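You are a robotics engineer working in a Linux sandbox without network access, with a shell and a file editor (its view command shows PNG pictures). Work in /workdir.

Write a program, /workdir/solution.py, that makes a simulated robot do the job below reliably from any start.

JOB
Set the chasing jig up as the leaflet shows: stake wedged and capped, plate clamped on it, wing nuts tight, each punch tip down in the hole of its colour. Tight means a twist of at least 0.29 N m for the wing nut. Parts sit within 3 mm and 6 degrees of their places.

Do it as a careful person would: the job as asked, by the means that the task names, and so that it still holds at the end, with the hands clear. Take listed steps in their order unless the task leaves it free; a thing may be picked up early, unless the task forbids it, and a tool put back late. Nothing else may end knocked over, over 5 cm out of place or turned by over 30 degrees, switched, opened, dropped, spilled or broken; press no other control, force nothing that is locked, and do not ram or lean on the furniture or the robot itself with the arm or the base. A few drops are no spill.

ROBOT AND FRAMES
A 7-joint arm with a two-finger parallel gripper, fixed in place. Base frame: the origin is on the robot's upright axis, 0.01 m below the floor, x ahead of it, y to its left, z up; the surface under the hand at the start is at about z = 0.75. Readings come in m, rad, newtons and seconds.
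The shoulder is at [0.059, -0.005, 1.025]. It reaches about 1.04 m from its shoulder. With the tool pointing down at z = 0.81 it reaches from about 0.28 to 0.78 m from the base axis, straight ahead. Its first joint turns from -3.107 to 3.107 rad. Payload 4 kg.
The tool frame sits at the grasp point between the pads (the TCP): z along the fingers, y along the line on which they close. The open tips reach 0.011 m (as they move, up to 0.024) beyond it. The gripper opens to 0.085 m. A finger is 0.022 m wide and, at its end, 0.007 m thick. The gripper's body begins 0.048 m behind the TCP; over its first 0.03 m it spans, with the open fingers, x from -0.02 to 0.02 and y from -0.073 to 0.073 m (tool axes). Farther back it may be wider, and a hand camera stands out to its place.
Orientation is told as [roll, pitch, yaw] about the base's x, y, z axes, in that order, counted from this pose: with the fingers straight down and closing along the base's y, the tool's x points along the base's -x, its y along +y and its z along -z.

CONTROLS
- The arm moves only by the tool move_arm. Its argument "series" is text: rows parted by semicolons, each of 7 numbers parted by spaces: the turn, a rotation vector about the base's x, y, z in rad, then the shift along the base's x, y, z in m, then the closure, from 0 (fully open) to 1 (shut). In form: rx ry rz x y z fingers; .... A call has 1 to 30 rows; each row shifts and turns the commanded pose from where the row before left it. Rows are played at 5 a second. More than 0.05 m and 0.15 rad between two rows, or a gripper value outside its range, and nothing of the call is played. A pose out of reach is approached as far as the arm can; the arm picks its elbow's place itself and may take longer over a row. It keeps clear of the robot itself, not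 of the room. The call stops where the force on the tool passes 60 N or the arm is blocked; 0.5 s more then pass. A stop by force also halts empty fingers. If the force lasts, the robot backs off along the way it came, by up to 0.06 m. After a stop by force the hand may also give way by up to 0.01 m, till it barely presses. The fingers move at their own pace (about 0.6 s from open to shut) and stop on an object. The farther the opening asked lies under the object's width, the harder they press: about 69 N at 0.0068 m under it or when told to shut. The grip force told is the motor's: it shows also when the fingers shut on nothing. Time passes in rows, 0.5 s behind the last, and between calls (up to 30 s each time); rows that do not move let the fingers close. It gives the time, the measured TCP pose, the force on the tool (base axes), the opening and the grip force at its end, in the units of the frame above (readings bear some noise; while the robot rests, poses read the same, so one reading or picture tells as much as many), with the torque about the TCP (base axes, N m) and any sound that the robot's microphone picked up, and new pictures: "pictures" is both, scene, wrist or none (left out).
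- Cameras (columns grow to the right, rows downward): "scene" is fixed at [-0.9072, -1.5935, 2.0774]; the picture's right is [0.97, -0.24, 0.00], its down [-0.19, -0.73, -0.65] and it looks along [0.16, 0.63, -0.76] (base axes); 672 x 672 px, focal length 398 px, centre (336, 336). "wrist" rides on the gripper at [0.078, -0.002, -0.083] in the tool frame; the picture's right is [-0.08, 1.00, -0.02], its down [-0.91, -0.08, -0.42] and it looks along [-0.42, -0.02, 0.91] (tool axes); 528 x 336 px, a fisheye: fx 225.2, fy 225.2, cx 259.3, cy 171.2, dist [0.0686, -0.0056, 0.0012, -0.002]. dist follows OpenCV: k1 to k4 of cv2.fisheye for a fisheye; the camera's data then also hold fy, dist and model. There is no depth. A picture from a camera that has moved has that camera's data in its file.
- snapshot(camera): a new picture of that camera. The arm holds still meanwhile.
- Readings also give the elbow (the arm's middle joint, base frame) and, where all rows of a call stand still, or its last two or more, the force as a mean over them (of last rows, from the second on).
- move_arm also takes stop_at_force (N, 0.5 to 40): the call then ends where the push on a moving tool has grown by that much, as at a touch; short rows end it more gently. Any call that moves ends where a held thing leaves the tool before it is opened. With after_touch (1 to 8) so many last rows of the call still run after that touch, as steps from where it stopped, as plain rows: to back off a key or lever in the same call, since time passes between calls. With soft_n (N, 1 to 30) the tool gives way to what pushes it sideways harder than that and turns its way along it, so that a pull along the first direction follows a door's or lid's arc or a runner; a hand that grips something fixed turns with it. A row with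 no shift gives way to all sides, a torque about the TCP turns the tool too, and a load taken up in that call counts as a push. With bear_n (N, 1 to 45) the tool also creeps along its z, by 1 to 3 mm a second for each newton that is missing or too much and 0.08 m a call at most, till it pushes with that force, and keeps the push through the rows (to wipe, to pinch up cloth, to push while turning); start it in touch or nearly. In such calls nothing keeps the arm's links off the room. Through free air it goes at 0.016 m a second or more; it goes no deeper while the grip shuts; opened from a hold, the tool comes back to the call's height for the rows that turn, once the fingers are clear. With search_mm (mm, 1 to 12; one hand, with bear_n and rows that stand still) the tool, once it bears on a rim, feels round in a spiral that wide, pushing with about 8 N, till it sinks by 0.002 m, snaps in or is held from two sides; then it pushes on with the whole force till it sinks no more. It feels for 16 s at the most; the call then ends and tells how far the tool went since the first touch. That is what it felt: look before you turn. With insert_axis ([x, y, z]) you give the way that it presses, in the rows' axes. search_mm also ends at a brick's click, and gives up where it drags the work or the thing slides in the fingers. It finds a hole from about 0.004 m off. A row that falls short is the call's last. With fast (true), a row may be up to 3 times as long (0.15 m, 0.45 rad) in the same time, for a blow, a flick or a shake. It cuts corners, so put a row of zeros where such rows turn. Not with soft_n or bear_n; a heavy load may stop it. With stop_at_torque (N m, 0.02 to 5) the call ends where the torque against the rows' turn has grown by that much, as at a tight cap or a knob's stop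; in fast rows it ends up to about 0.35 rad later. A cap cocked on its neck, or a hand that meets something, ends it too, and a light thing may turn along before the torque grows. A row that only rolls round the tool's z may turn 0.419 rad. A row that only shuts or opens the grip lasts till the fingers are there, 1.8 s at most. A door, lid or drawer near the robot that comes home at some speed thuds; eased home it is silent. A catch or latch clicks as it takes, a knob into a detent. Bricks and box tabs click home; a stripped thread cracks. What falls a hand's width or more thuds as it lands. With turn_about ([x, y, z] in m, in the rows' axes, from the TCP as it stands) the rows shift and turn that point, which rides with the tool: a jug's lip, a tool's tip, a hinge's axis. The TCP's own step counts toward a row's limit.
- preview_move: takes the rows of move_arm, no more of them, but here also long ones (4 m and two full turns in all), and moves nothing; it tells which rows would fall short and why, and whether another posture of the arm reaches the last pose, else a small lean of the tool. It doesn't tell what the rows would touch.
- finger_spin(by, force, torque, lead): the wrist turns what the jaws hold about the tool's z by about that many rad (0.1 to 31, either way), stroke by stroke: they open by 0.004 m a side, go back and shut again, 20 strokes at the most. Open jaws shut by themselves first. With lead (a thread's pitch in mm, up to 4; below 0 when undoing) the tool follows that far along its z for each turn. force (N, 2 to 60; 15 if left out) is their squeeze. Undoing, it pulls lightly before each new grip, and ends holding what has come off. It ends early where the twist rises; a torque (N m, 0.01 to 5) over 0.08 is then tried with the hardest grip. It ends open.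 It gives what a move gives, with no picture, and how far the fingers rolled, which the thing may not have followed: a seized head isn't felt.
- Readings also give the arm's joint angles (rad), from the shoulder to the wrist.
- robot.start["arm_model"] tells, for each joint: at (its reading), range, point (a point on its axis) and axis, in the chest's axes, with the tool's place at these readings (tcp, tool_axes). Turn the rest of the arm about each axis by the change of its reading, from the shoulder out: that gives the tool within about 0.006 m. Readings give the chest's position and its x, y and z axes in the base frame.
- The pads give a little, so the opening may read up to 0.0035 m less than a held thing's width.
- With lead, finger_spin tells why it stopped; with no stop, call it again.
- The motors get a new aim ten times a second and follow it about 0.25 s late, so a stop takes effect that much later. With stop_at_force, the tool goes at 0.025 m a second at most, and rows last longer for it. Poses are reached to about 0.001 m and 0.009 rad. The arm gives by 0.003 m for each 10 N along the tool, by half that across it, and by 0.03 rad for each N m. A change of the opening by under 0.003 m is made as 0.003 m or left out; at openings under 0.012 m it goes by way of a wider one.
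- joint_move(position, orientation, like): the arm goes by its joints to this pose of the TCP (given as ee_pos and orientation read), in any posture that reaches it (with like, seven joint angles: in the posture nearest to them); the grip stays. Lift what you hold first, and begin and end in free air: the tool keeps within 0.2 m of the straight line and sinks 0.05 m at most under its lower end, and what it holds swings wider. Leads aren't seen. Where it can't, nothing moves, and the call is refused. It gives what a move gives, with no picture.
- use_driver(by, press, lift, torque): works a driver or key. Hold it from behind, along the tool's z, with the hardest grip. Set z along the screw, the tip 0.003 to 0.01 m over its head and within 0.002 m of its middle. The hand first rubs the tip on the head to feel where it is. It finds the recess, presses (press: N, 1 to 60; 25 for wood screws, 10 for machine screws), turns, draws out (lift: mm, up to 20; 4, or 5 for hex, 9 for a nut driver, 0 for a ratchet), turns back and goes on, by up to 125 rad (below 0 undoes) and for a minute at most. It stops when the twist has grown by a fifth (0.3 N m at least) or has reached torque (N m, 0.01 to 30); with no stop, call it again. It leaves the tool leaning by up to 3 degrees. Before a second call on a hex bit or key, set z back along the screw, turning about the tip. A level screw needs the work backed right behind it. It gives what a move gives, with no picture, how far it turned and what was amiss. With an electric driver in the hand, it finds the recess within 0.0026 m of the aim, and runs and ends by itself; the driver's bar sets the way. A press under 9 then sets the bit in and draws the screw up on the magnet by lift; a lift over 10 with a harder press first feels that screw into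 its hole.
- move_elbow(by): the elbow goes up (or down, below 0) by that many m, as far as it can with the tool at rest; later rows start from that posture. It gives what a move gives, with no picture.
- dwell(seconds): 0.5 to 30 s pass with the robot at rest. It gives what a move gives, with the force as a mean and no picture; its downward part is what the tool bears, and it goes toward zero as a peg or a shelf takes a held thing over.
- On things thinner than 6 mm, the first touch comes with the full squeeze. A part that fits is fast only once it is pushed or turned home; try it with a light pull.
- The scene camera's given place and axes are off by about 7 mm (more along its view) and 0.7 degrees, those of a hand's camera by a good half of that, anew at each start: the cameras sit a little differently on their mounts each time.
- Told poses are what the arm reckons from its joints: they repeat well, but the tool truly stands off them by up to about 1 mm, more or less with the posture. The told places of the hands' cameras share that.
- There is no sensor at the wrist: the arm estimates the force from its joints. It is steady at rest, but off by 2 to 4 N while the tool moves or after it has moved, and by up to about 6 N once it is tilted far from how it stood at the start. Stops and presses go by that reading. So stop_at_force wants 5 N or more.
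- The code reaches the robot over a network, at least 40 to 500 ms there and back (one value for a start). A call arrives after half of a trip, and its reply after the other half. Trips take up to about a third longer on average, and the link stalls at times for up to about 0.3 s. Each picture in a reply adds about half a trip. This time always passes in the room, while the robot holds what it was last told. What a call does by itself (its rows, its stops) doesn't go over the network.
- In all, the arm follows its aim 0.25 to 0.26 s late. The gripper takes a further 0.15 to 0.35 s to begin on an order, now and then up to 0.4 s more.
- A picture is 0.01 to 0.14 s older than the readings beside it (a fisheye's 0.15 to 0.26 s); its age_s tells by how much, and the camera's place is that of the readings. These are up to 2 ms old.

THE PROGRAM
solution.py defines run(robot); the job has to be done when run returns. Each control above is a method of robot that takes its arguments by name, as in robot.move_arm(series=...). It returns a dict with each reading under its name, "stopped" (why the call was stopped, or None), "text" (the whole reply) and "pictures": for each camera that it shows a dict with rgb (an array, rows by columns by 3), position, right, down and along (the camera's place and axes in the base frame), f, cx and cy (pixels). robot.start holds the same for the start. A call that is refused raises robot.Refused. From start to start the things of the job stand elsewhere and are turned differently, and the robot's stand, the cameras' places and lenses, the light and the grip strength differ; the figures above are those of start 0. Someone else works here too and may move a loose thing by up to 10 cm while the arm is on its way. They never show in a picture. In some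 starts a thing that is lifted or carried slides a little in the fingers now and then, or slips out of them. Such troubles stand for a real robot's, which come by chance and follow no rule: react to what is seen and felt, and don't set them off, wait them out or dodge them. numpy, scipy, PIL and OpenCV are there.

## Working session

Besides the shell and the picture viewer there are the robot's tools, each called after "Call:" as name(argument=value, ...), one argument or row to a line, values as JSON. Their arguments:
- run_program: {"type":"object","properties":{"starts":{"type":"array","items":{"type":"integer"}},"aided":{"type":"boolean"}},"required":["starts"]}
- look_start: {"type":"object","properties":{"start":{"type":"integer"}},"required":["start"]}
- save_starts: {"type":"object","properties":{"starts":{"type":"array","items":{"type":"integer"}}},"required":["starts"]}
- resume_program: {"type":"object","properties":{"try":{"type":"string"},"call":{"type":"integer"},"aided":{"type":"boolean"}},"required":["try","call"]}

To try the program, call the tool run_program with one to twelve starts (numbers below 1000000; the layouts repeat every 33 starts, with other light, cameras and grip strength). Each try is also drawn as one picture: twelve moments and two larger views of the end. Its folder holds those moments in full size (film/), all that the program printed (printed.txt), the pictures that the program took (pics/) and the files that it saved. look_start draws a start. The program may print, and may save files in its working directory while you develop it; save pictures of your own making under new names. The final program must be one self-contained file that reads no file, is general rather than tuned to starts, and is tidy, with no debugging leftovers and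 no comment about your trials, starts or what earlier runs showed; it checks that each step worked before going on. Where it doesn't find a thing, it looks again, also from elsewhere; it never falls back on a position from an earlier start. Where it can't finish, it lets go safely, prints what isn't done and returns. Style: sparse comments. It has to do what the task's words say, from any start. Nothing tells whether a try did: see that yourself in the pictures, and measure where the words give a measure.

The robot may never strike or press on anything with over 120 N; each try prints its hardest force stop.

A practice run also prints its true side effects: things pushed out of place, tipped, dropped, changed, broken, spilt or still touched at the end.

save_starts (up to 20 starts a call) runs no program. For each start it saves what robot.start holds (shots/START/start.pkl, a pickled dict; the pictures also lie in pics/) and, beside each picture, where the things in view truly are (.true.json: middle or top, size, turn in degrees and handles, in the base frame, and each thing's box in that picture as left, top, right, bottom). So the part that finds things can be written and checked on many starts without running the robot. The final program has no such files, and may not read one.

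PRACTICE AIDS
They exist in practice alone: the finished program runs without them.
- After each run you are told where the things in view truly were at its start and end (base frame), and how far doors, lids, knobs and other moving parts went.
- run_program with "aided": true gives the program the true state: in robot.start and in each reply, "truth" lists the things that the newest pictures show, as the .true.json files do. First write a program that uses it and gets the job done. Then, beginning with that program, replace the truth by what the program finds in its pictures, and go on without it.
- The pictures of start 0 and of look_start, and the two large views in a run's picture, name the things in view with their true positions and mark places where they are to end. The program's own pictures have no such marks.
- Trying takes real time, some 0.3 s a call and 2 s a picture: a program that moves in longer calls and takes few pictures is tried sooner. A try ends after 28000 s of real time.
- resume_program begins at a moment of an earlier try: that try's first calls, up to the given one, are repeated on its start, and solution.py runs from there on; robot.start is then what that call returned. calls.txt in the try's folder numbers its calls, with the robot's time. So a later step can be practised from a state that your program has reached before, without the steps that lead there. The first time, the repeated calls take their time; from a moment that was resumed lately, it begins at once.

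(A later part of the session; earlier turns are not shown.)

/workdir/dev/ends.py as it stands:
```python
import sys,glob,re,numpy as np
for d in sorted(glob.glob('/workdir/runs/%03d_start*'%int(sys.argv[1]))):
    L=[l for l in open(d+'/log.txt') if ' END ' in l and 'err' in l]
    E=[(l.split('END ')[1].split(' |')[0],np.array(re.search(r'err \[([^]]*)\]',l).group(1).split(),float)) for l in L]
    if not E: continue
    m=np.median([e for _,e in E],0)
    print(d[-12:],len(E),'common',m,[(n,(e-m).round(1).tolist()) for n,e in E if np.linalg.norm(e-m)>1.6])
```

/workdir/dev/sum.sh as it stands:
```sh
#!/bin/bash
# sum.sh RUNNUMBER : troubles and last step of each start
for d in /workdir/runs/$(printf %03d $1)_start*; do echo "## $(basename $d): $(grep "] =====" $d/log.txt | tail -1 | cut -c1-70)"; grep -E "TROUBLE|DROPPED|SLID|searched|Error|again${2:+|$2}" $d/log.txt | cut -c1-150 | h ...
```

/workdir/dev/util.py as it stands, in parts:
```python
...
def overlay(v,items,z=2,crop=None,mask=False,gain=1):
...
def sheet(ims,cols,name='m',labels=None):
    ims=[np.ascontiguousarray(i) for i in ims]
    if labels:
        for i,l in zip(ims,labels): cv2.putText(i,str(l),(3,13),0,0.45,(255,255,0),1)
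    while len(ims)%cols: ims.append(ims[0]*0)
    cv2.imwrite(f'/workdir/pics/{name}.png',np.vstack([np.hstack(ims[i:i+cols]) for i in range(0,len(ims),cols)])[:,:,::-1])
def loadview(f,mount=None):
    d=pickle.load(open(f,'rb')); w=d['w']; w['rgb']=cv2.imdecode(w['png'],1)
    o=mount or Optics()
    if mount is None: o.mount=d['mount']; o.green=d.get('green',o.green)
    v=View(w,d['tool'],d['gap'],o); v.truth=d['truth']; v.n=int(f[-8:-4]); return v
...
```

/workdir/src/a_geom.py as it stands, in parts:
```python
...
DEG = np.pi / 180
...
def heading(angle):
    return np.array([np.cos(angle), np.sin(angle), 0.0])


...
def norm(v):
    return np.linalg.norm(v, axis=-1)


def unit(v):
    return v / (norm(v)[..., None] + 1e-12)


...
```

Call:
run_program(
  starts=[144,145,146,147,148,149,150,151,152,153,157,156],
  aided=true,
)

```text
start 144: the program ran to its end; ended at 1531 s after 778 calls; force stops 0; side effects: none; picture: runs/054_start144/film.png
truly, at the start (base frame, m): round steel stake middle [0.438, 0.387, 0.771], turned -153.0 degrees; pale wedge middle [0.303, 0.708, 0.744], turned -20.0 degrees; leather cap middle [0.257, 0.609, 0.743], turned -67.0 degrees; fish scale plate middle [0.325, 0.496, 0.743], turned 10.0 degrees; clamp dog middle [0.37, -0.267, 0.739], turned 12.0 degrees; clamp dog middle [0.658, 0.024, 0.739], turned -99.0 degrees; red banded punch middle [0.536, -0.046, 0.787], turned -143.0 degrees; yellow banded punch middle [0.548, -0.005, 0.787], turned -16.0 degrees; green banded punch middle [0.525, -0.086, 0.787], turned 34.0 degrees; blue banded punch middle [0.513, -0.127, 0.787], turned 136.0 degrees; wing nut middle [0.313, 0.028, 0.742], turned -43.0 degrees; wing nut middle [0.265, 0.092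, 0.742], turned 34.0 degrees; wing nut middle [0.342, -0.079, 0.742], turned -165.0 degrees
truly, at the end (base frame, m): pale wedge middle [0.38, 0.213, 0.788], turned -79.0 degrees; fish scale plate middle [0.397, 0.216, 0.855], turned 155.0 degrees; clamp dog middle [0.488, 0.233, 0.869], turned 11.0 degrees; clamp dog middle [0.367, 0.129, 0.869], turned -110.0 degrees; clamp dog middle [0.336, 0.286, 0.869], turned 130.0 degrees; red banded punch middle [0.377, 0.053, 0.804], turned -114.0 degrees; yellow banded punch middle [0.422, 0.062, 0.804], turned 102.0 degrees; green banded punch middle [0.464, 0.07, 0.804], turned 150.0 degrees; blue banded punch middle [0.509, 0.077, 0.804], turned -77.0 degrees; wing nut middle [0.366, 0.128, 0.884], turned -48.0 degrees; wing nut middle [0.49, 0.234, 0.884], turned -47.0 degrees; wing nut middle [0.336, 0.288, 0.884], turned -26.0 degrees; punch stand middle [0.531, -0.066, 0.759], turned -106.0 degrees; stake keeper middle [0.505, 0.445, 0.754], turned -76.0 degrees
The chasing jig is set up.

start 145: the program ran to its end; ended at 1662 s after 797 calls; force stops 0; side effects: none; picture: runs/054_start145/film.png
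truly, at the start (base frame, m): round steel stake middle [0.686, 0.021, 0.777], turned 32.0 degrees; pale wedge middle [0.395, 0.183, 0.747], turned 106.0 degrees; leather cap middle [0.42, 0.388, 0.746], turned -169.0 degrees; fish scale plate middle [0.607, 0.407, 0.746], turned 173.0 degrees; clamp dog middle [0.427, -0.54, 0.741], turned 108.0 degrees; clamp dog middle [0.431, -0.23, 0.741], turned -100.0 degrees; clamp dog middle [0.572, -0.464, 0.741], turned -19.0 degrees; red banded punch middle [0.637, -0.373, 0.795], turned 17.0 degrees; yellow banded punch middle [0.601, -0.236, 0.795], turned -92.0 degrees; green banded punch middle [0.613, -0.282, 0.795], turned 59.0 degrees; blue banded punch middle [0.625, -0.327, 0.795], turned 113.0 degrees; wing nut middle [0.553, -0.532, 0.745], turned 165.0 degrees; wing nut middle [0.689, -0.113, 0.745], turned 46.0 degrees; wing nut middle [0.358, -0.18, 0.745], turned -23.0 degrees
truly, at the end (base frame, m): pale wedge middle [0.493, 0.007, 0.795], turned -88.0 degrees; fish scale plate middle [0.513, 0.007, 0.87], turned 101.0 degrees; clamp dog middle [0.463, -0.084, 0.886], turned -119.0 degrees; clamp dog middle [0.616, 0.01, 0.886], turned 2.0 degrees; clamp dog middle [0.459, 0.095, 0.886], turned 122.0 degrees; red banded punch middle [0.463, -0.168, 0.814], turned -2.0 degrees; yellow banded punch middle [0.511, -0.167, 0.814], turned -29.0 degrees; green banded punch middle [0.561, -0.166, 0.814], turned -18.0 degrees; blue banded punch middle [0.609, -0.165, 0.814], turned 127.0 degrees; wing nut middle [0.463, -0.084, 0.902], turned -37.0 degrees; wing nut middle [0.618, 0.01, 0.902], turned -19.0 degrees; wing nut middle [0.458, 0.097, 0.902], turned -14.0 degrees; stake keeper middle [0.581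, 0.201, 0.757], turned -89.0 degrees; leaflet middle [0.86, 0.033, 0.878], turned -91.0 degrees; punch stand middle [0.619, -0.304, 0.764], turned -75.0 degrees
The chasing jig is set up.

start 146: the program ran to its end; ended at 1642 s after 778 calls; force stops 0; side effects: none; picture: runs/054_start146/film.png
truly, at the start (base frame, m): round steel stake middle [0.613, 0.199, 0.772], turned -104.0 degrees; pale wedge middle [0.62, 0.361, 0.743], turned -63.0 degrees; leather cap middle [0.61, -0.104, 0.742], turned 100.0 degrees; fish scale plate middle [0.4, 0.18, 0.742], turned -24.0 degrees; clamp dog middle [0.186, -0.512, 0.738], turned 11.0 degrees; clamp dog middle [0.512, -0.438, 0.738], turned -5.0 degrees; clamp dog middle [0.382, -0.574, 0.738], turned 148.0 degrees; red banded punch middle [0.358, -0.461, 0.789], turned 111.0 degrees; yellow banded punch middle [0.365, -0.416, 0.789], turned -10.0 degrees; green banded punch middle [0.372, -0.372, 0.789], turned -92.0 degrees; blue banded punch middle [0.379, -0.327, 0.789], turned 54.0 degrees; wing nut middle [0.256, -0.31, 0.741], turned 152.0 degrees; wing nut middle [0.309, -0.537, 0.741], turned -35.0 degrees; wing nut middle [0.264, -0.579, 0.741], turned 83.0 degrees; punch stand middle [0.369, -0.394, 0.759], turned -99.0 degrees
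truly, at the end (base frame, m): pale wedge middle [0.415, -0.085, 0.789], turned -101.0 degrees; fish scale plate middle [0.433, -0.089, 0.861], turned -64.0 degrees; clamp dog middle [0.4, 0.005, 0.876], turned 110.0 degrees; clamp dog middle [0.531, -0.106, 0.876], turned -11.0 degrees; clamp dog middle [0.369, -0.164, 0.876], turned -130.0 degrees; red banded punch middle [0.352, -0.244, 0.807], turned 95.0 degrees; yellow banded punch middle [0.398, -0.252, 0.807], turned -71.0 degrees; green banded punch middle [0.445, -0.26, 0.807], turned -153.0 degrees; blue banded punch middle [0.49, -0.269, 0.807], turned 82.0 degrees; wing nut middle [0.532, -0.106, 0.892], turned -125.0 degrees; wing nut middle [0.369, -0.165, 0.892], turned 50.0 degrees; wing nut middle [0.4, 0.006, 0.892], turned 65.0 degrees; stake keeper middle [0.542, 0.093, 0.773], turned -121.0 degrees; leaflet middle [0.795, -0.113, 0.873], turned -99.0 degrees; punch stand middle [0.369, -0.394, 0.759], turned -99.0 degrees
The chasing jig is set up.

start 147: the program ran to its end; ended at 1506 s after 786 calls; force stops 0; side effects: none; picture: runs/054_start147/film.png
truly, at the start (base frame, m): round steel stake middle [0.446, 0.617, 0.778], turned 43.0 degrees; pale wedge middle [0.194, 0.688, 0.751], turned 57.0 degrees; leather cap middle [0.531, 0.463, 0.75], turned 155.0 degrees; fish scale plate middle [0.22, 0.455, 0.75], turned 114.0 degrees; clamp dog middle [0.299, 0.198, 0.746], turned 177.0 degrees; clamp dog middle [0.44, -0.053, 0.746], turned -59.0 degrees; clamp dog middle [0.523, 0.113, 0.746], turned -61.0 degrees; red banded punch middle [0.617, 0.162, 0.793], turned 6.0 degrees; yellow banded punch middle [0.685, 0.115, 0.793], turned -173.0 degrees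; green banded punch middle [0.719, 0.092, 0.793], turned -19.0 degrees; blue banded punch middle [0.651, 0.138, 0.793], turned -33.0 degrees; wing nut middle [0.578, -0.173, 0.749], turned 76.0 degrees; wing nut middle [0.748, -0.006, 0.749], turned 53.0 degrees; wing nut middle [0.629, -0.011, 0.749], turned 144.0 degrees; punch stand middle [0.668, 0.127, 0.766], turned -34.0 degrees
truly, at the end (base frame, m): pale wedge middle [0.389, 0.311, 0.794], turned -57.0 degrees; fish scale plate middle [0.404, 0.32, 0.859], turned -80.0 degrees; clamp dog middle [0.48, 0.368, 0.873], turned 33.0 degrees; clamp dog middle [0.408, 0.23, 0.873], turned -88.0 degrees; clamp dog middle [0.324, 0.362, 0.873], turned 153.0 degrees; red banded punch middle [0.445, 0.165, 0.81], turned -17.0 degrees; yellow banded punch middle [0.482, 0.188, 0.81], turned -121.0 degrees; green banded punch middle [0.518, 0.211, 0.81], turned 121.0 degrees; blue banded punch middle [0.554, 0.235, 0.81], turned 109.0 degrees; wing nut middle [0.408, 0.228, 0.888], turned -75.0 degrees; wing nut middle [0.322, 0.362, 0.888], turned 125.0 degrees; wing nut middle [0.481, 0.37, 0.888], turned -83.0 degrees; punch stand middle [0.668, 0.127, 0.766], turned -34.0 degrees; stake keeper middle [0.356, 0.59, 0.76], turned -92.0 degrees
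The chasing jig is set up.

start 148: the program ran to its end; ended at 1695 s after 830 calls; force stops 0; side effects: none; picture: runs/054_start148/film.png
truly, at the start (base frame, m): round steel stake middle [0.062, 0.733, 0.788], turned -62.0 degrees; pale wedge middle [0.399, 0.723, 0.758], turned -140.0 degrees; leather cap middle [0.276, 0.728, 0.757], turned 174.0 degrees; fish scale plate middle [0.164, 0.541, 0.757], turned -51.0 degrees; clamp dog middle [0.456, 0.107, 0.753], turned 80.0 degrees; clamp dog middle [0.302, 0.184, 0.753], turned 102.0 degrees; clamp dog middle [0.267, 0.276, 0.753], turned 133.0 degrees; red banded punch middle [0.622, -0.022, 0.806], turned 4.0 degrees; yellow banded punch middle [0.564, 0.106, 0.806], turned -122.0 degrees; green banded punch middle [0.584, 0.063, 0.806], turned -118.0 degrees; blue banded punch middle [0.603, 0.02, 0.806], turned 31.0 degrees; wing nut middle [0.754, 0.035, 0.756], turned -136.0 degrees; wing nut middle [0.349, 0.148, 0.756], turned 163.0 degrees
truly, at the end (base frame, m): fish scale plate middle [0.402, 0.367, 0.88], turned 52.0 degrees; clamp dog middle [0.406, 0.264, 0.896], turned -88.0 degrees; clamp dog middle [0.311, 0.414, 0.896], turned 152.0 degrees; clamp dog middle [0.488, 0.422, 0.896], turned 33.0 degrees; red banded punch middle [0.448, 0.191, 0.825], turned 6.0 degrees; yellow banded punch middle [0.489, 0.218, 0.825], turned -147.0 degrees; green banded punch middle [0.53, 0.244, 0.825], turned -153.0 degrees; blue banded punch middle [0.571, 0.27, 0.825], turned 173.0 degrees; wing nut middle [0.406, 0.263, 0.912], turned 67.0 degrees; wing nut middle [0.309, 0.415, 0.912], turned 84.0 degrees; wing nut middle [0.489, 0.423, 0.912], turned 86.0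 degrees; stake keeper middle [0.354, 0.615, 0.769], turned -36.0 degrees
The chasing jig is set up.

start 149: the program ran to its end; ended at 1718 s after 867 calls; force stops 0; side effects: none; picture: runs/054_start149/film.png
truly, at the start (base frame, m): round steel stake middle [0.151, 0.777, 0.78], turned -31.0 degrees; pale wedge middle [-0.046, 0.715, 0.75], turned -95.0 degrees; leather cap middle [0.041, 0.798, 0.749], turned -140.0 degrees; fish scale plate middle [0.096, 0.569, 0.749], turned -16.0 degrees; clamp dog middle [0.739, 0.196, 0.745], turned 3.0 degrees; clamp dog middle [0.167, 0.396, 0.745], turned -21.0 degrees; clamp dog middle [0.429, 0.239, 0.745], turned -101.0 degrees; red banded punch middle [0.513, 0.332, 0.797], turned 168.0 degrees; yellow banded punch middle [0.638, 0.275, 0.797], turned 126.0 degrees; green banded punch middle [0.555, 0.313, 0.797], turned -59.0 degrees; blue banded punch middle [0.596, 0.294, 0.797], turned -61.0 degrees; wing nut middle [0.496, 0.212, 0.748], turned 143.0 degrees; wing nut middle [0.375, 0.253, 0.748], turned -151.0 degrees
truly, at the end (base frame, m): pale wedge middle [0.3, 0.451, 0.798], turned -37.0 degrees; fish scale plate middle [0.312, 0.465, 0.87], turned 80.0 degrees; clamp dog middle [0.351, 0.374, 0.885], turned -68.0 degrees; clamp dog middle [0.372, 0.546, 0.885], turned 53.0 degrees; clamp dog middle [0.211, 0.479, 0.885], turned 173.0 degrees; red banded punch middle [0.414, 0.321, 0.815], turned 153.0 degrees; yellow banded punch middle [0.442, 0.358, 0.816], turned -172.0 degrees; green banded punch middle [0.472, 0.396, 0.815], turned -116.0 degrees; blue banded punch middle [0.501, 0.434, 0.815], turned -43.0 degrees; wing nut middle [0.373, 0.548, 0.902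], turned -19.0 degrees; wing nut middle [0.351, 0.372, 0.902], turned -25.0 degrees; wing nut middle [0.21, 0.479, 0.902], turned -10.0 degrees; stake keeper middle [0.212, 0.674, 0.76], turned -37.0 degrees; leaflet middle [0.535, 0.751, 0.876], turned -39.0 degrees; punch stand middle [0.575, 0.304, 0.766], turned -25.0 degrees
The chasing jig is set up.

start 150: the program ran to its end; ended at 1358 s after 670 calls; force stops 0; side effects: none; picture: runs/054_start150/film.png
truly, at the start (base frame, m): round steel stake middle [0.754, 0.067, 0.784], turned -111.0 degrees; pale wedge middle [0.801, 0.401, 0.754], turned -26.0 degrees; leather cap middle [0.549, 0.467, 0.752], turned 82.0 degrees; fish scale plate middle [0.533, 0.267, 0.753], turned -129.0 degrees; clamp dog middle [0.468, -0.227, 0.748], turned 111.0 degrees; clamp dog middle [0.621, -0.477, 0.748], turned -41.0 degrees; clamp dog middle [0.561, -0.495, 0.748], turned 41.0 degrees; red banded punch middle [0.685, -0.312, 0.802], turned 91.0 degrees; yellow banded punch middle [0.617, -0.378, 0.802], turned 13.0 degrees; green banded punch middle [0.718, -0.279, 0.802], turned -72.0 degrees; blue banded punch middle [0.651, -0.345, 0.802], turned -114.0 degrees; wing nut middle [0.378, -0.44, 0.751], turned -38.0 degrees; wing nut middle [0.408, -0.038, 0.751], turned 10.0 degrees; wing nut middle [0.513, -0.419, 0.751], turned -165.0 degrees
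truly, at the end (base frame, m): 
Stopped because the punch can't be taken where it lies. Not done: rack punch 3, rack punch 4.

start 151: the program ran to its end; ended at 1487 s after 757 calls; force stops 0; side effects: none; picture: runs/054_start151/film.png
truly, at the start (base frame, m): round steel stake middle [0.674, 0.299, 0.789], turned 32.0 degrees; pale wedge middle [0.353, 0.658, 0.76], turned -40.0 degrees; fish scale plate middle [0.392, 0.469, 0.759], turned -36.0 degrees; clamp dog middle [0.724, -0.058, 0.755], turned -163.0 degrees; clamp dog middle [0.679, 0.033, 0.755], turned -71.0 degrees; clamp dog middle [0.469, -0.032, 0.755], turned -25.0 degrees; red banded punch middle [0.61, -0.162, 0.806], turned -128.0 degrees; yellow banded punch middle [0.587, -0.075, 0.806], turned 128.0 degrees; green banded punch middle [0.575, -0.031, 0.806], turned 41.0 degrees; blue banded punch middle [0.598, -0.118, 0.806], turned -157.0 degrees; wing nut middle [0.372, 0.064, 0.758], turned 100.0 degrees; wing nut middle [0.511, -0.232, 0.758], turned 12.0 degrees; wing nut middle [0.741, -0.209, 0.758], turned -146.0 degrees; punch stand middle [0.592, -0.096, 0.776], turned -75.0 degrees
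truly, at the end (base frame, m): pale wedge middle [0.461, 0.225, 0.807], turned -80.0 degrees; fish scale plate middle [0.48, 0.23, 0.878], turned 109.0 degrees; clamp dog middle [0.447, 0.136, 0.893], turned -110.0 degrees; clamp dog middle [0.578, 0.248, 0.893], turned 11.0 degrees; clamp dog middle [0.416, 0.305, 0.893], turned 131.0 degrees; red banded punch middle [0.458, 0.055, 0.825], turned -148.0 degrees; yellow banded punch middle [0.505, 0.064, 0.825], turned -164.0 degrees; green banded punch middle [0.551, 0.073, 0.825], turned 170.0 degrees; blue banded punch middle [0.596, 0.081, 0.825], turned -28.0 degrees; wing nut middle [0.578, 0.247, 0.909], turned -81.0 degrees; wing nut middle [0.415, 0.306, 0.909], turned -71.0 degrees; wing nut middle [0.446, 0.135, 0.909], turned -103.0 degrees; punch stand middle [0.592, -0.096, 0.776], turned -75.0 degrees; stake keeper middle [0.596, 0.484, 0.77], turned -31.0 degrees
The chasing jig is set up.

start 152: the program ran to its end; ended at 806 s after 348 calls; force stops 0; side effects: none; picture: runs/054_start152/film.png
truly, at the start (base frame, m): round steel stake middle [0.616, 0.108, 0.788], turned 105.0 degrees; pale wedge middle [0.324, 0.397, 0.759], turned 126.0 degrees; leather cap middle [0.638, 0.401, 0.758], turned 118.0 degrees; fish scale plate middle [0.384, 0.219, 0.758], turned 17.0 degrees; clamp dog middle [0.272, -0.055, 0.754], turned -102.0 degrees; clamp dog middle [0.374, -0.347, 0.754], turned 90.0 degrees; clamp dog middle [0.293, -0.211, 0.754], turned 44.0 degrees; red banded punch middle [0.426, -0.452, 0.805], turned -160.0 degrees; yellow banded punch middle [0.443, -0.41, 0.805], turned -38.0 degrees; green banded punch middle [0.476, -0.326, 0.805], turned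 159.0 degrees; blue banded punch middle [0.459, -0.368, 0.805], turned 96.0 degrees; wing nut middle [0.259, -0.364, 0.757], turned -144.0 degrees; wing nut middle [0.318, -0.308, 0.757], turned 146.0 degrees; wing nut middle [0.533, -0.393, 0.757], turned -40.0 degrees; stake keeper middle [0.555, 0.245, 0.769], turned -106.0 degrees; leaflet middle [0.797, 0.018, 0.887], turned -97.0 degrees
truly, at the end (base frame, m): pale wedge middle [0.409, -0.014, 0.805], turned -91.0 degrees; fish scale plate middle [0.428, -0.014, 0.877], turned 0.0 degrees; clamp dog middle [0.528, -0.015, 0.892], turned -1.0 degrees; clamp dog middle [0.374, -0.347, 0.754], turned 90.0 degrees; clamp dog middle [0.301, -0.207, 0.76], turned 52.0 degrees; red banded punch middle [0.426, -0.452, 0.805], turned -160.0 degrees; yellow banded punch middle [0.443, -0.41, 0.805], turned -38.0 degrees; green banded punch middle [0.476, -0.326, 0.805], turned 159.0 degrees; blue banded punch middle [0.459, -0.368, 0.805], turned 96.0 degrees; wing nut middle [0.259, -0.364, 0.757], turned -144.0 degrees; wing nut middle [0.318, -0.308, 0.757], turned 146.0 degrees; wing nut middle [0.533, -0.393, 0.757], turned -40.0 degrees; leaflet middle [0.797, 0.018, 0.887], turned -97.0 degrees; punch stand middle [0.451, -0.389, 0.775], turned -112.0 degrees; stake keeper middle [0.555, 0.245, 0.769], turned -106.0 degrees
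Stopped because the dog is not where it was. Not done: set dog 2, set dog 3, start wing nut 1, tighten wing nut 1, start wing nut 2, tighten wing nut 2, start wing nut 3, tighten wing nut 3, rack punch 1, rack punch 2, rack punch 3, rack punch 4.

start 153: the program ran to its end; ended at 1636 s after 853 calls; force stops 0; side effects: none; picture: runs/054_start153/film.png
truly, at the start (base frame, m): round steel stake middle [0.501, 0.601, 0.786], turned 58.0 degrees; pale wedge middle [0.523, 0.698, 0.756], turned 104.0 degrees; leather cap middle [0.318, 0.663, 0.755], turned 33.0 degrees; fish scale plate middle [0.349, 0.482, 0.755], turned 19.0 degrees; clamp dog middle [0.549, -0.131, 0.751], turned 12.0 degrees; clamp dog middle [0.759, -0.219, 0.751], turned -145.0 degrees; clamp dog middle [0.544, -0.216, 0.751], turned 164.0 degrees; red banded punch middle [0.669, -0.109, 0.804], turned 29.0 degrees; green banded punch middle [0.612, 0.019, 0.804], turned 128.0 degrees; blue banded punch middle [0.65, -0.066, 0.804], turned 71.0 degrees; wing nut middle [0.469, -0.004, 0.754], turned 134.0 degrees; wing nut middle [0.348, 0.182, 0.754], turned 160.0 degrees
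truly, at the end (base frame, m): pale wedge middle [0.475, 0.252, 0.805], turned -76.0 degrees; fish scale plate middle [0.495, 0.257, 0.878], turned 167.0 degrees; clamp dog middle [0.595, 0.281, 0.894], turned 15.0 degrees; clamp dog middle [0.466, 0.159, 0.894], turned -106.0 degrees; clamp dog middle [0.424, 0.331, 0.894], turned 133.0 degrees; red banded punch middle [0.482, 0.076, 0.823], turned 3.0 degrees; yellow banded punch middle [0.529, 0.087, 0.823], turned -11.0 degrees; green banded punch middle [0.577, 0.099, 0.823], turned -105.0 degrees; blue banded punch middle [0.625, 0.111, 0.823], turned -157.0 degrees; wing nut middle [0.423, 0.332, 0.91], turned -53.0 degrees; wing nut middle [0.595, 0.281, 0.91], turned -64.0 degrees; wing nut middle [0.466, 0.157, 0.91], turned -74.0 degrees; leaflet middle [0.784, 0.357, 0.884], turned -82.0 degrees; stake keeper middle [0.579, 0.515, 0.767], turned -84.0 degrees; punch stand middle [0.64, -0.045, 0.773], turned -66.0 degrees
The chasing jig is set up.

start 157: the program ran to its end; ended at 1414 s after 749 calls; force stops 0; side effects: none; picture: runs/054_start157/film.png
truly, at the start (base frame, m): round steel stake middle [0.504, 0.389, 0.788], turned -90.0 degrees; pale wedge middle [0.377, 0.586, 0.758], turned 46.0 degrees; leather cap middle [0.264, 0.595, 0.757], turned -23.0 degrees; fish scale plate middle [0.079, 0.463, 0.757], turned 120.0 degrees; clamp dog middle [0.533, -0.051, 0.753], turned -161.0 degrees; clamp dog middle [0.595, -0.101, 0.753], turned -59.0 degrees; clamp dog middle [0.233, 0.238, 0.753], turned 91.0 degrees; red banded punch middle [0.748, 0.113, 0.805], turned 84.0 degrees; yellow banded punch middle [0.687, 0.182, 0.805], turned 53.0 degrees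; green banded punch middle [0.657, 0.216, 0.805], turned 95.0 degrees; blue banded punch middle [0.718, 0.147, 0.805], turned -37.0 degrees; wing nut middle [0.562, 0.112, 0.756], turned 96.0 degrees; wing nut middle [0.305, 0.106, 0.756], turned -31.0 degrees; wing nut middle [0.479, 0.09, 0.756], turned 35.0 degrees; punch stand middle [0.703, 0.165, 0.775], turned -49.0 degrees
truly, at the end (base frame, m): pale wedge middle [0.361, 0.269, 0.805], turned -52.0 degrees; fish scale plate middle [0.376, 0.281, 0.878], turned 67.0 degrees; clamp dog middle [0.284, 0.319, 0.894], turned 158.0 degrees; clamp dog middle [0.391, 0.181, 0.894], turned -83.0 degrees; clamp dog middle [0.456, 0.343, 0.894], turned 38.0 degrees; red banded punch middle [0.438, 0.112, 0.824], turned -160.0 degrees; yellow banded punch middle [0.476, 0.142, 0.824], turned 125.0 degrees; green banded punch middle [0.514, 0.172, 0.824], turned 94.0 degrees; blue banded punch middle [0.552, 0.202, 0.824], turned 97.0 degrees; wing nut middle [0.39, 0.179, 0.91], turned 138.0 degrees; wing nut middle [0.282, 0.319, 0.91], turned 162.0 degrees; wing nut middle [0.457, 0.343, 0.91], turned 150.0 degrees; stake keeper middle [0.334, 0.504, 0.768], turned -43.0 degrees
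The chasing jig is set up.

start 156: the program ran to its end; ended at 1779 s after 804 calls; force stops 0; side effects: none; picture: runs/054_start156/film.png
truly, at the start (base frame, m): round steel stake middle [0.17, 0.775, 0.773], turned -56.0 degrees; pale wedge middle [0.429, 0.675, 0.743], turned -152.0 degrees; leather cap middle [0.25, 0.663, 0.741], turned -166.0 degrees; fish scale plate middle [0.149, 0.552, 0.742], turned 165.0 degrees; clamp dog middle [0.511, 0.185, 0.737], turned -169.0 degrees; clamp dog middle [0.562, 0.144, 0.737], turned 51.0 degrees; clamp dog middle [0.481, 0.024, 0.737], turned 151.0 degrees; red banded punch middle [0.653, 0.287, 0.79], turned -87.0 degrees; yellow banded punch middle [0.714, 0.16, 0.79], turned 132.0 degrees; green banded punch middle [0.673, 0.245, 0.79], turned -148.0 degrees; blue banded punch middle [0.693, 0.202, 0.79], turned -138.0 degrees; wing nut middle [0.323, 0.197, 0.74], turned 65.0 degrees; wing nut middle [0.624, -0.046, 0.74], turned -32.0 degrees; wing nut middle [0.566, -0.125, 0.74], turned -11.0 degrees; stake keeper middle [0.349, 0.593, 0.753], turned -66.0 degrees
truly, at the end (base frame, m): pale wedge middle [0.364, 0.37, 0.792], turned -58.0 degrees; fish scale plate middle [0.38, 0.38, 0.865], turned -87.0 degrees; clamp dog middle [0.469, 0.435, 0.881], turned 33.0 degrees; clamp dog middle [0.29, 0.428, 0.881], turned 153.0 degrees; clamp dog middle [0.385, 0.278, 0.881], turned -87.0 degrees; red banded punch middle [0.426, 0.204, 0.81], turned -87.0 degrees; yellow banded punch middle [0.469, 0.231, 0.81], turned -134.0 degrees; green banded punch middle [0.51, 0.256, 0.81], turned -49.0 degrees; blue banded punch middle [0.552, 0.283, 0.81], turned -9.0 degrees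; wing nut middle [0.469, 0.436, 0.898], turned 82.0 degrees; wing nut middle [0.289, 0.429, 0.898], turned -96.0 degrees; wing nut middle [0.385, 0.276, 0.898], turned -115.0 degrees; stake keeper middle [0.349, 0.593, 0.753], turned -66.0 degrees
The chasing jig is set up.
```

```bash
cd /workdir && dev/sum.sh 54 "REFUSED|dragged" 9 | grep -v "way was not free" | cut -c1-110; python3 dev/ends.py 54
```

```text
## 054_start144: [775] ===== end t 1526.6
[230] searched 3.1 [-0.4  1.1  3.1] [-1.3 -2.5 -1.5]
[397] TROUBLE the wing nut was not gripped
[438]    SLID | err [-0.3 -0.4  0.3] yaw 0.8 tilt 0 
[526] TROUBLE the wing nut is not where it was
[684] TROUBLE the punch is not where it was
## 054_start145: [794] ===== end t 1656.7
[194]    SLID | err [0.6 0.1 1. ] yaw -0.8 tilt 3 
[422] DROPPED wing nut at [ 0.4186 -0.2633  0.0447] from [ 0.3628 -0.1693]
[422] TROUBLE the wing nut is not where it was
## 054_start146: [775] ===== end t 1635.4
[141] DROPPED plate at [0.3971 0.186  0.1784] from [0.3999 0.1792]
[141] TROUBLE the plate is not where it was
[258] searched 3.0 [-0.8  0.8  3. ] [ 0.8 -0.8  0.3]
[408] TROUBLE the wing nut was not gripped
[412] TROUBLE the wing nut is not where it was
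## 054_start147: [783] ===== end t 1501.2
[66] searched 1.3 [ 0.6 -0.4  1.3] [-2.3  0.3  6.6]
[395] TROUBLE the wing nut is not where it was
[463]    SLID | err [-1.1  0.3 -0.3] yaw 0.5 tilt 0 
## 054_start148: [826] ===== end t 1686.9
[315]    SLID | err [ 0.7 -0.4  3.2] yaw 0.1 tilt 90 
[728] TROUBLE no punch was found
## 054_start149: [864] ===== end t 1713.8
[181] TROUBLE the dog is not where it was
[330] searched 0.2 [-1.4  0.9  0.2] [-0.9 -0.8  4.1]
[446] TROUBLE the wing nut is not where it was
[487] TROUBLE the wing nut was not gripped
[635] TROUBLE no wing nut was found
## 054_start150: [668] ===== end t 1354.4
[110] TROUBLE the cap is not where it was
[642] TROUBLE the punch is not where it was
[651] TROUBLE the punch can't be taken where it lies
[653] TROUBLE the punch can't be taken where it lies
[655] TROUBLE the punch can't be taken where it lies
[657] TROUBLE the punch can't be taken where it lies
[659] TROUBLE the punch can't be taken where it lies
[661] TROUBLE the punch can't be taken where it lies
[663] TROUBLE the punch can't be taken where it lies
## 054_start151: [754] ===== end t 1481.0
## 054_start152: [345] ===== end t 801.4
[71] TROUBLE the wedge is not where it was
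[100] searched 67.9 [-67.8   0.7   4.6] [-2.5  0.1  0.9]
[102]    SLID | err [ 0.9  0.  -1.3] yaw 0.0 tilt 3 
[224] DROPPED dog at [ 0.2924 -0.2101  0.1647] from [ 0.2937 -0.2104]
[224] TROUBLE the dog is not where it was
[256] TROUBLE the dog is not where it was
[285] TROUBLE the dog is not where it was
[299] TROUBLE the dog was not gripped
## 054_start153: [850] ===== end t 1630.2
[65] searched 0.7 [ 0.4 -1.6  0.7] [-1.5 -1.5  1.7]
[731] TROUBLE the wing nut is not tight
## 054_start156: [801] ===== end t 1773.1
[294] TROUBLE the wing nut was not gripped
[305] dragged wing nut 3.6 [-52.  30.   0.] lean 15 [ 3.9 -1.5  7. ]
## 054_start157: [746] ===== end t 1407.8
[272]    SLID | err [-0.5 -4.8 -3.1] yaw 1.0 tilt 17 
054_start144 11 common [-0.4 -0.1  0.1] [('punch', [-1.5, 1.3, 0.0])]
054_start145 14 common [-0.1 -0.2 -0.2] [('wing nut', [-0.2, -0.1, 3.0]), ('punch', [-1.7, -0.1, -0.3])]
054_start146 13 common [-0.5 -0.5 -0.4] []
054_start147 13 common [-1.2  0.  -0.7] [('wing nut', [0.3, -0.8, -1.4])]
054_start148 13 common [0.2 0.2 0.2] []
054_start149 14 common [-0.65 -0.3  -0.3 ] []
054_start150 12 common [-0.6 -0.8 -0.4] [('wing nut', [25.6, 180.1, 0.0])]
054_start151 13 common [-0.4  0.1 -0.8] []
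054_start152 4 common [-0.05 -0.4  -0.6 ] []
054_start153 14 common [-0.95  0.1   0.1 ] [('punch', [1.2, 0.7, -0.9])]
054_start156 14 common [ 0.1 -1.1 -1.4] []
054_start157 14 common [-0.5  -0.95  0.3 ] []
```

```bash
cd /workdir && awk '/===== .*rack punch 3/{f=1} f' runs/054_start150/log.txt | head -8 | cut -c1-140; grep -B3 -A14 DROPPED runs/054_start152/log.txt | head -24 | cut -c1-140
```

```text
[635] ===== 19 rack punch 3 t 1296.4 cpu 80
[638] punch 0.98 [-0.66  0.44  0.99 -0.5 ] | err [ 0.6  0.  -0.7] yaw 27.0 tilt 0 gre
[638] plan punch 0.44
[642] hover punch 0.26 [-0.1 -0.   0. ] | err [ 0.5 -0.  -0.7] yaw 26.3 tilt 0 gre
[642] TROUBLE the punch is not where it was
[647] sighted punch 0.16 0.61 rest 90/0 25 | err [-68.1  87.8 -27.2] yaw -22.9 tilt 0 gre
[649] sighted punch 0.04 0.81 rest 90/0 25 | err [ 96.3 -39.6 -46.2] yaw 29.6 tilt 0 yel
[651] sighted punch 0.04 0.78 rest 90/0 25 | err [ 96.3 -39.9 -46.2] yaw 30.5 tilt 0 yel
[221] ref [-0.2  0.6 -0. ] | err [ 0.4  0.1 -1.3] yaw -1.1 tilt 1 
[223] no way True stopped in row 5: the held thing left the tool; the commanded pose is now the measured one
[223] TROUBLE the way was not free
[224] DROPPED dog at [ 0.2924 -0.2101  0.1647] from [ 0.2937 -0.2104]
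[224] TROUBLE the dog is not where it was
[228] sighted dog 0.16 0.61 rest 0/0 0 | err [ 1.5 -1.  -7.4] yaw -3.5 tilt 90 
[237] sighted dog 0.16 0.63 rest 0/0 0 | err [ 0.9 -2.  -7.4] yaw -4.6 tilt 90 
[254] stock [('keeper', np.float64(1.08)), ('punch stand', np.float64(1.07)), ('punch', np.int64(0)), ('punch', np.int64(1)), ('punch', np.i
[256] TROUBLE the dog is not where it was
[258] sighted dog 0.16 0.58 rest 0/0 0 | err [ 4.6 -0.9 -7.4] yaw 1.0 tilt 90 
[262] sighted dog 0.16 0.64 rest 0/0 0 | err [ 2.4 -2.3 -7.4] yaw -8.0 tilt 90 
[264] sighted dog 0.16 0.59 rest 0/0 0 | err [ 3.7 -3.3 -7.4] yaw -3.0 tilt 90 
[266] sighted dog 0.16 0.59 rest 0/0 0 | err [ 3.7 -3.3 -7.4] yaw -3.0 tilt 90 
[283] stock [('punch stand', np.float64(1.06)), ('punch', np.int64(0)), ('punch', np.int64(1)), ('punch', np.int64(3)), ('punch', np.int64(2
[285] TROUBLE the dog is not where it was
[287] sighted dog 0.16 0.81 rest 0/0 0 | err [ 2.7 -1.5 -7.4] yaw -4.7 tilt 90 
[289] sighted dog 0.04 0.6 rest 0/0 0 | err [ 3.4  0.1 -7.4] yaw 4.8 tilt 90 
[291] sighted dog 0.04 0.6 rest 0/0 0 | err [ 3.  -1.  -7.4] yaw -4.7 tilt 90 
```

```bash
cd /workdir && python3 - <<'EOF'
exec(open('/workdir/dev/util.py').read())
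a=[loadview('/workdir/runs/054_start150/v%04d.pkl'%n) for n in (642,649)]
b=[loadview('/workdir/runs/054_start152/v%04d.pkl'%n) for n in (228,289)]
sheet([overlay(v,[],1) for v in a+b],2,labels=[642,649,228,289])
EOF
```

```text
(no output)
```

View /workdir/pics/m.png

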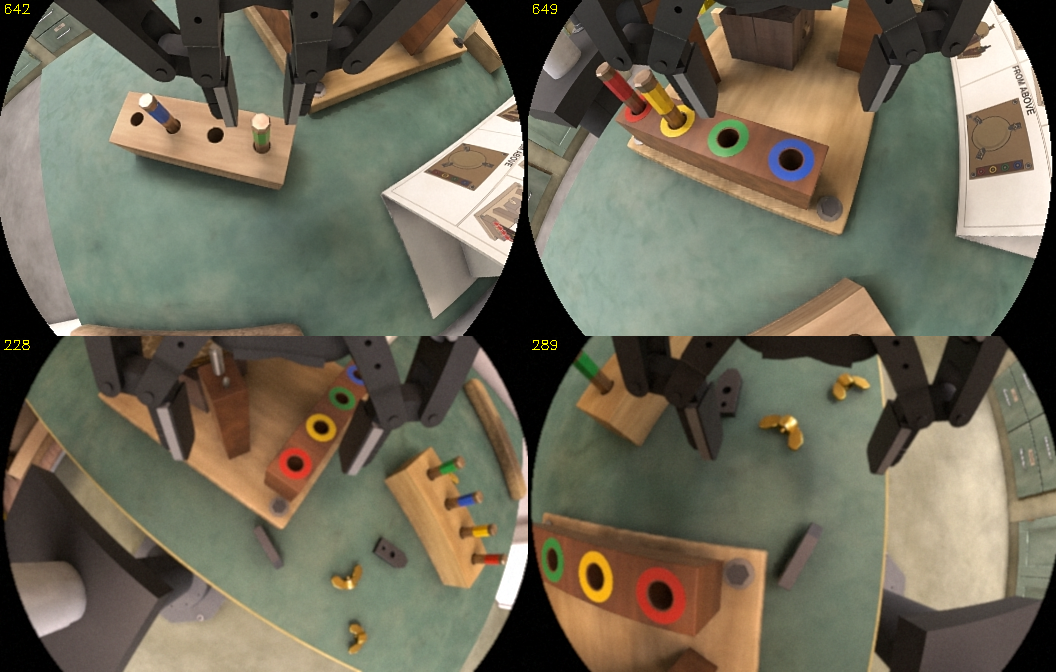

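```bash
cd /workdir && python3 - <<'EOF'
exec(open('/workdir/dev/util.py').read())
V=[loadview(f) for f in sorted(glob.glob('/workdir/runs/054_start152/v0*.pkl')) if int(f[-8:-4])>224]
R=[]
for v in V:
    t=[t for t in v.truth or [] if 'dog' in t['name'] and t['tilt']>45]
    if t:
        c=np.array(t[0]['centre']); n=heading((t[0]['yaw']+90)*DEG); R.append((unit(v.eye-c)@n/norm(v.eye-c),v,c))
print(t)
R.sort(key=lambda r:r[0]); R=R[:4]+R[-4:]
sheet([overlay(v,[],4,(c,32),gain=1.6) for _,v,c in R],4,labels=[(v.n,round(float(s),1)) for s,v,_ in R])
EOF
```

```text
[{'name': 'clamp dog', 'centre': [0.301, -0.207, 0.76], 'size': [0.052, 0.023, 0.01], 'yaw': 52.0, 'tilt': 90, 'foot_top_z': [0.748, 0.771]}]
```

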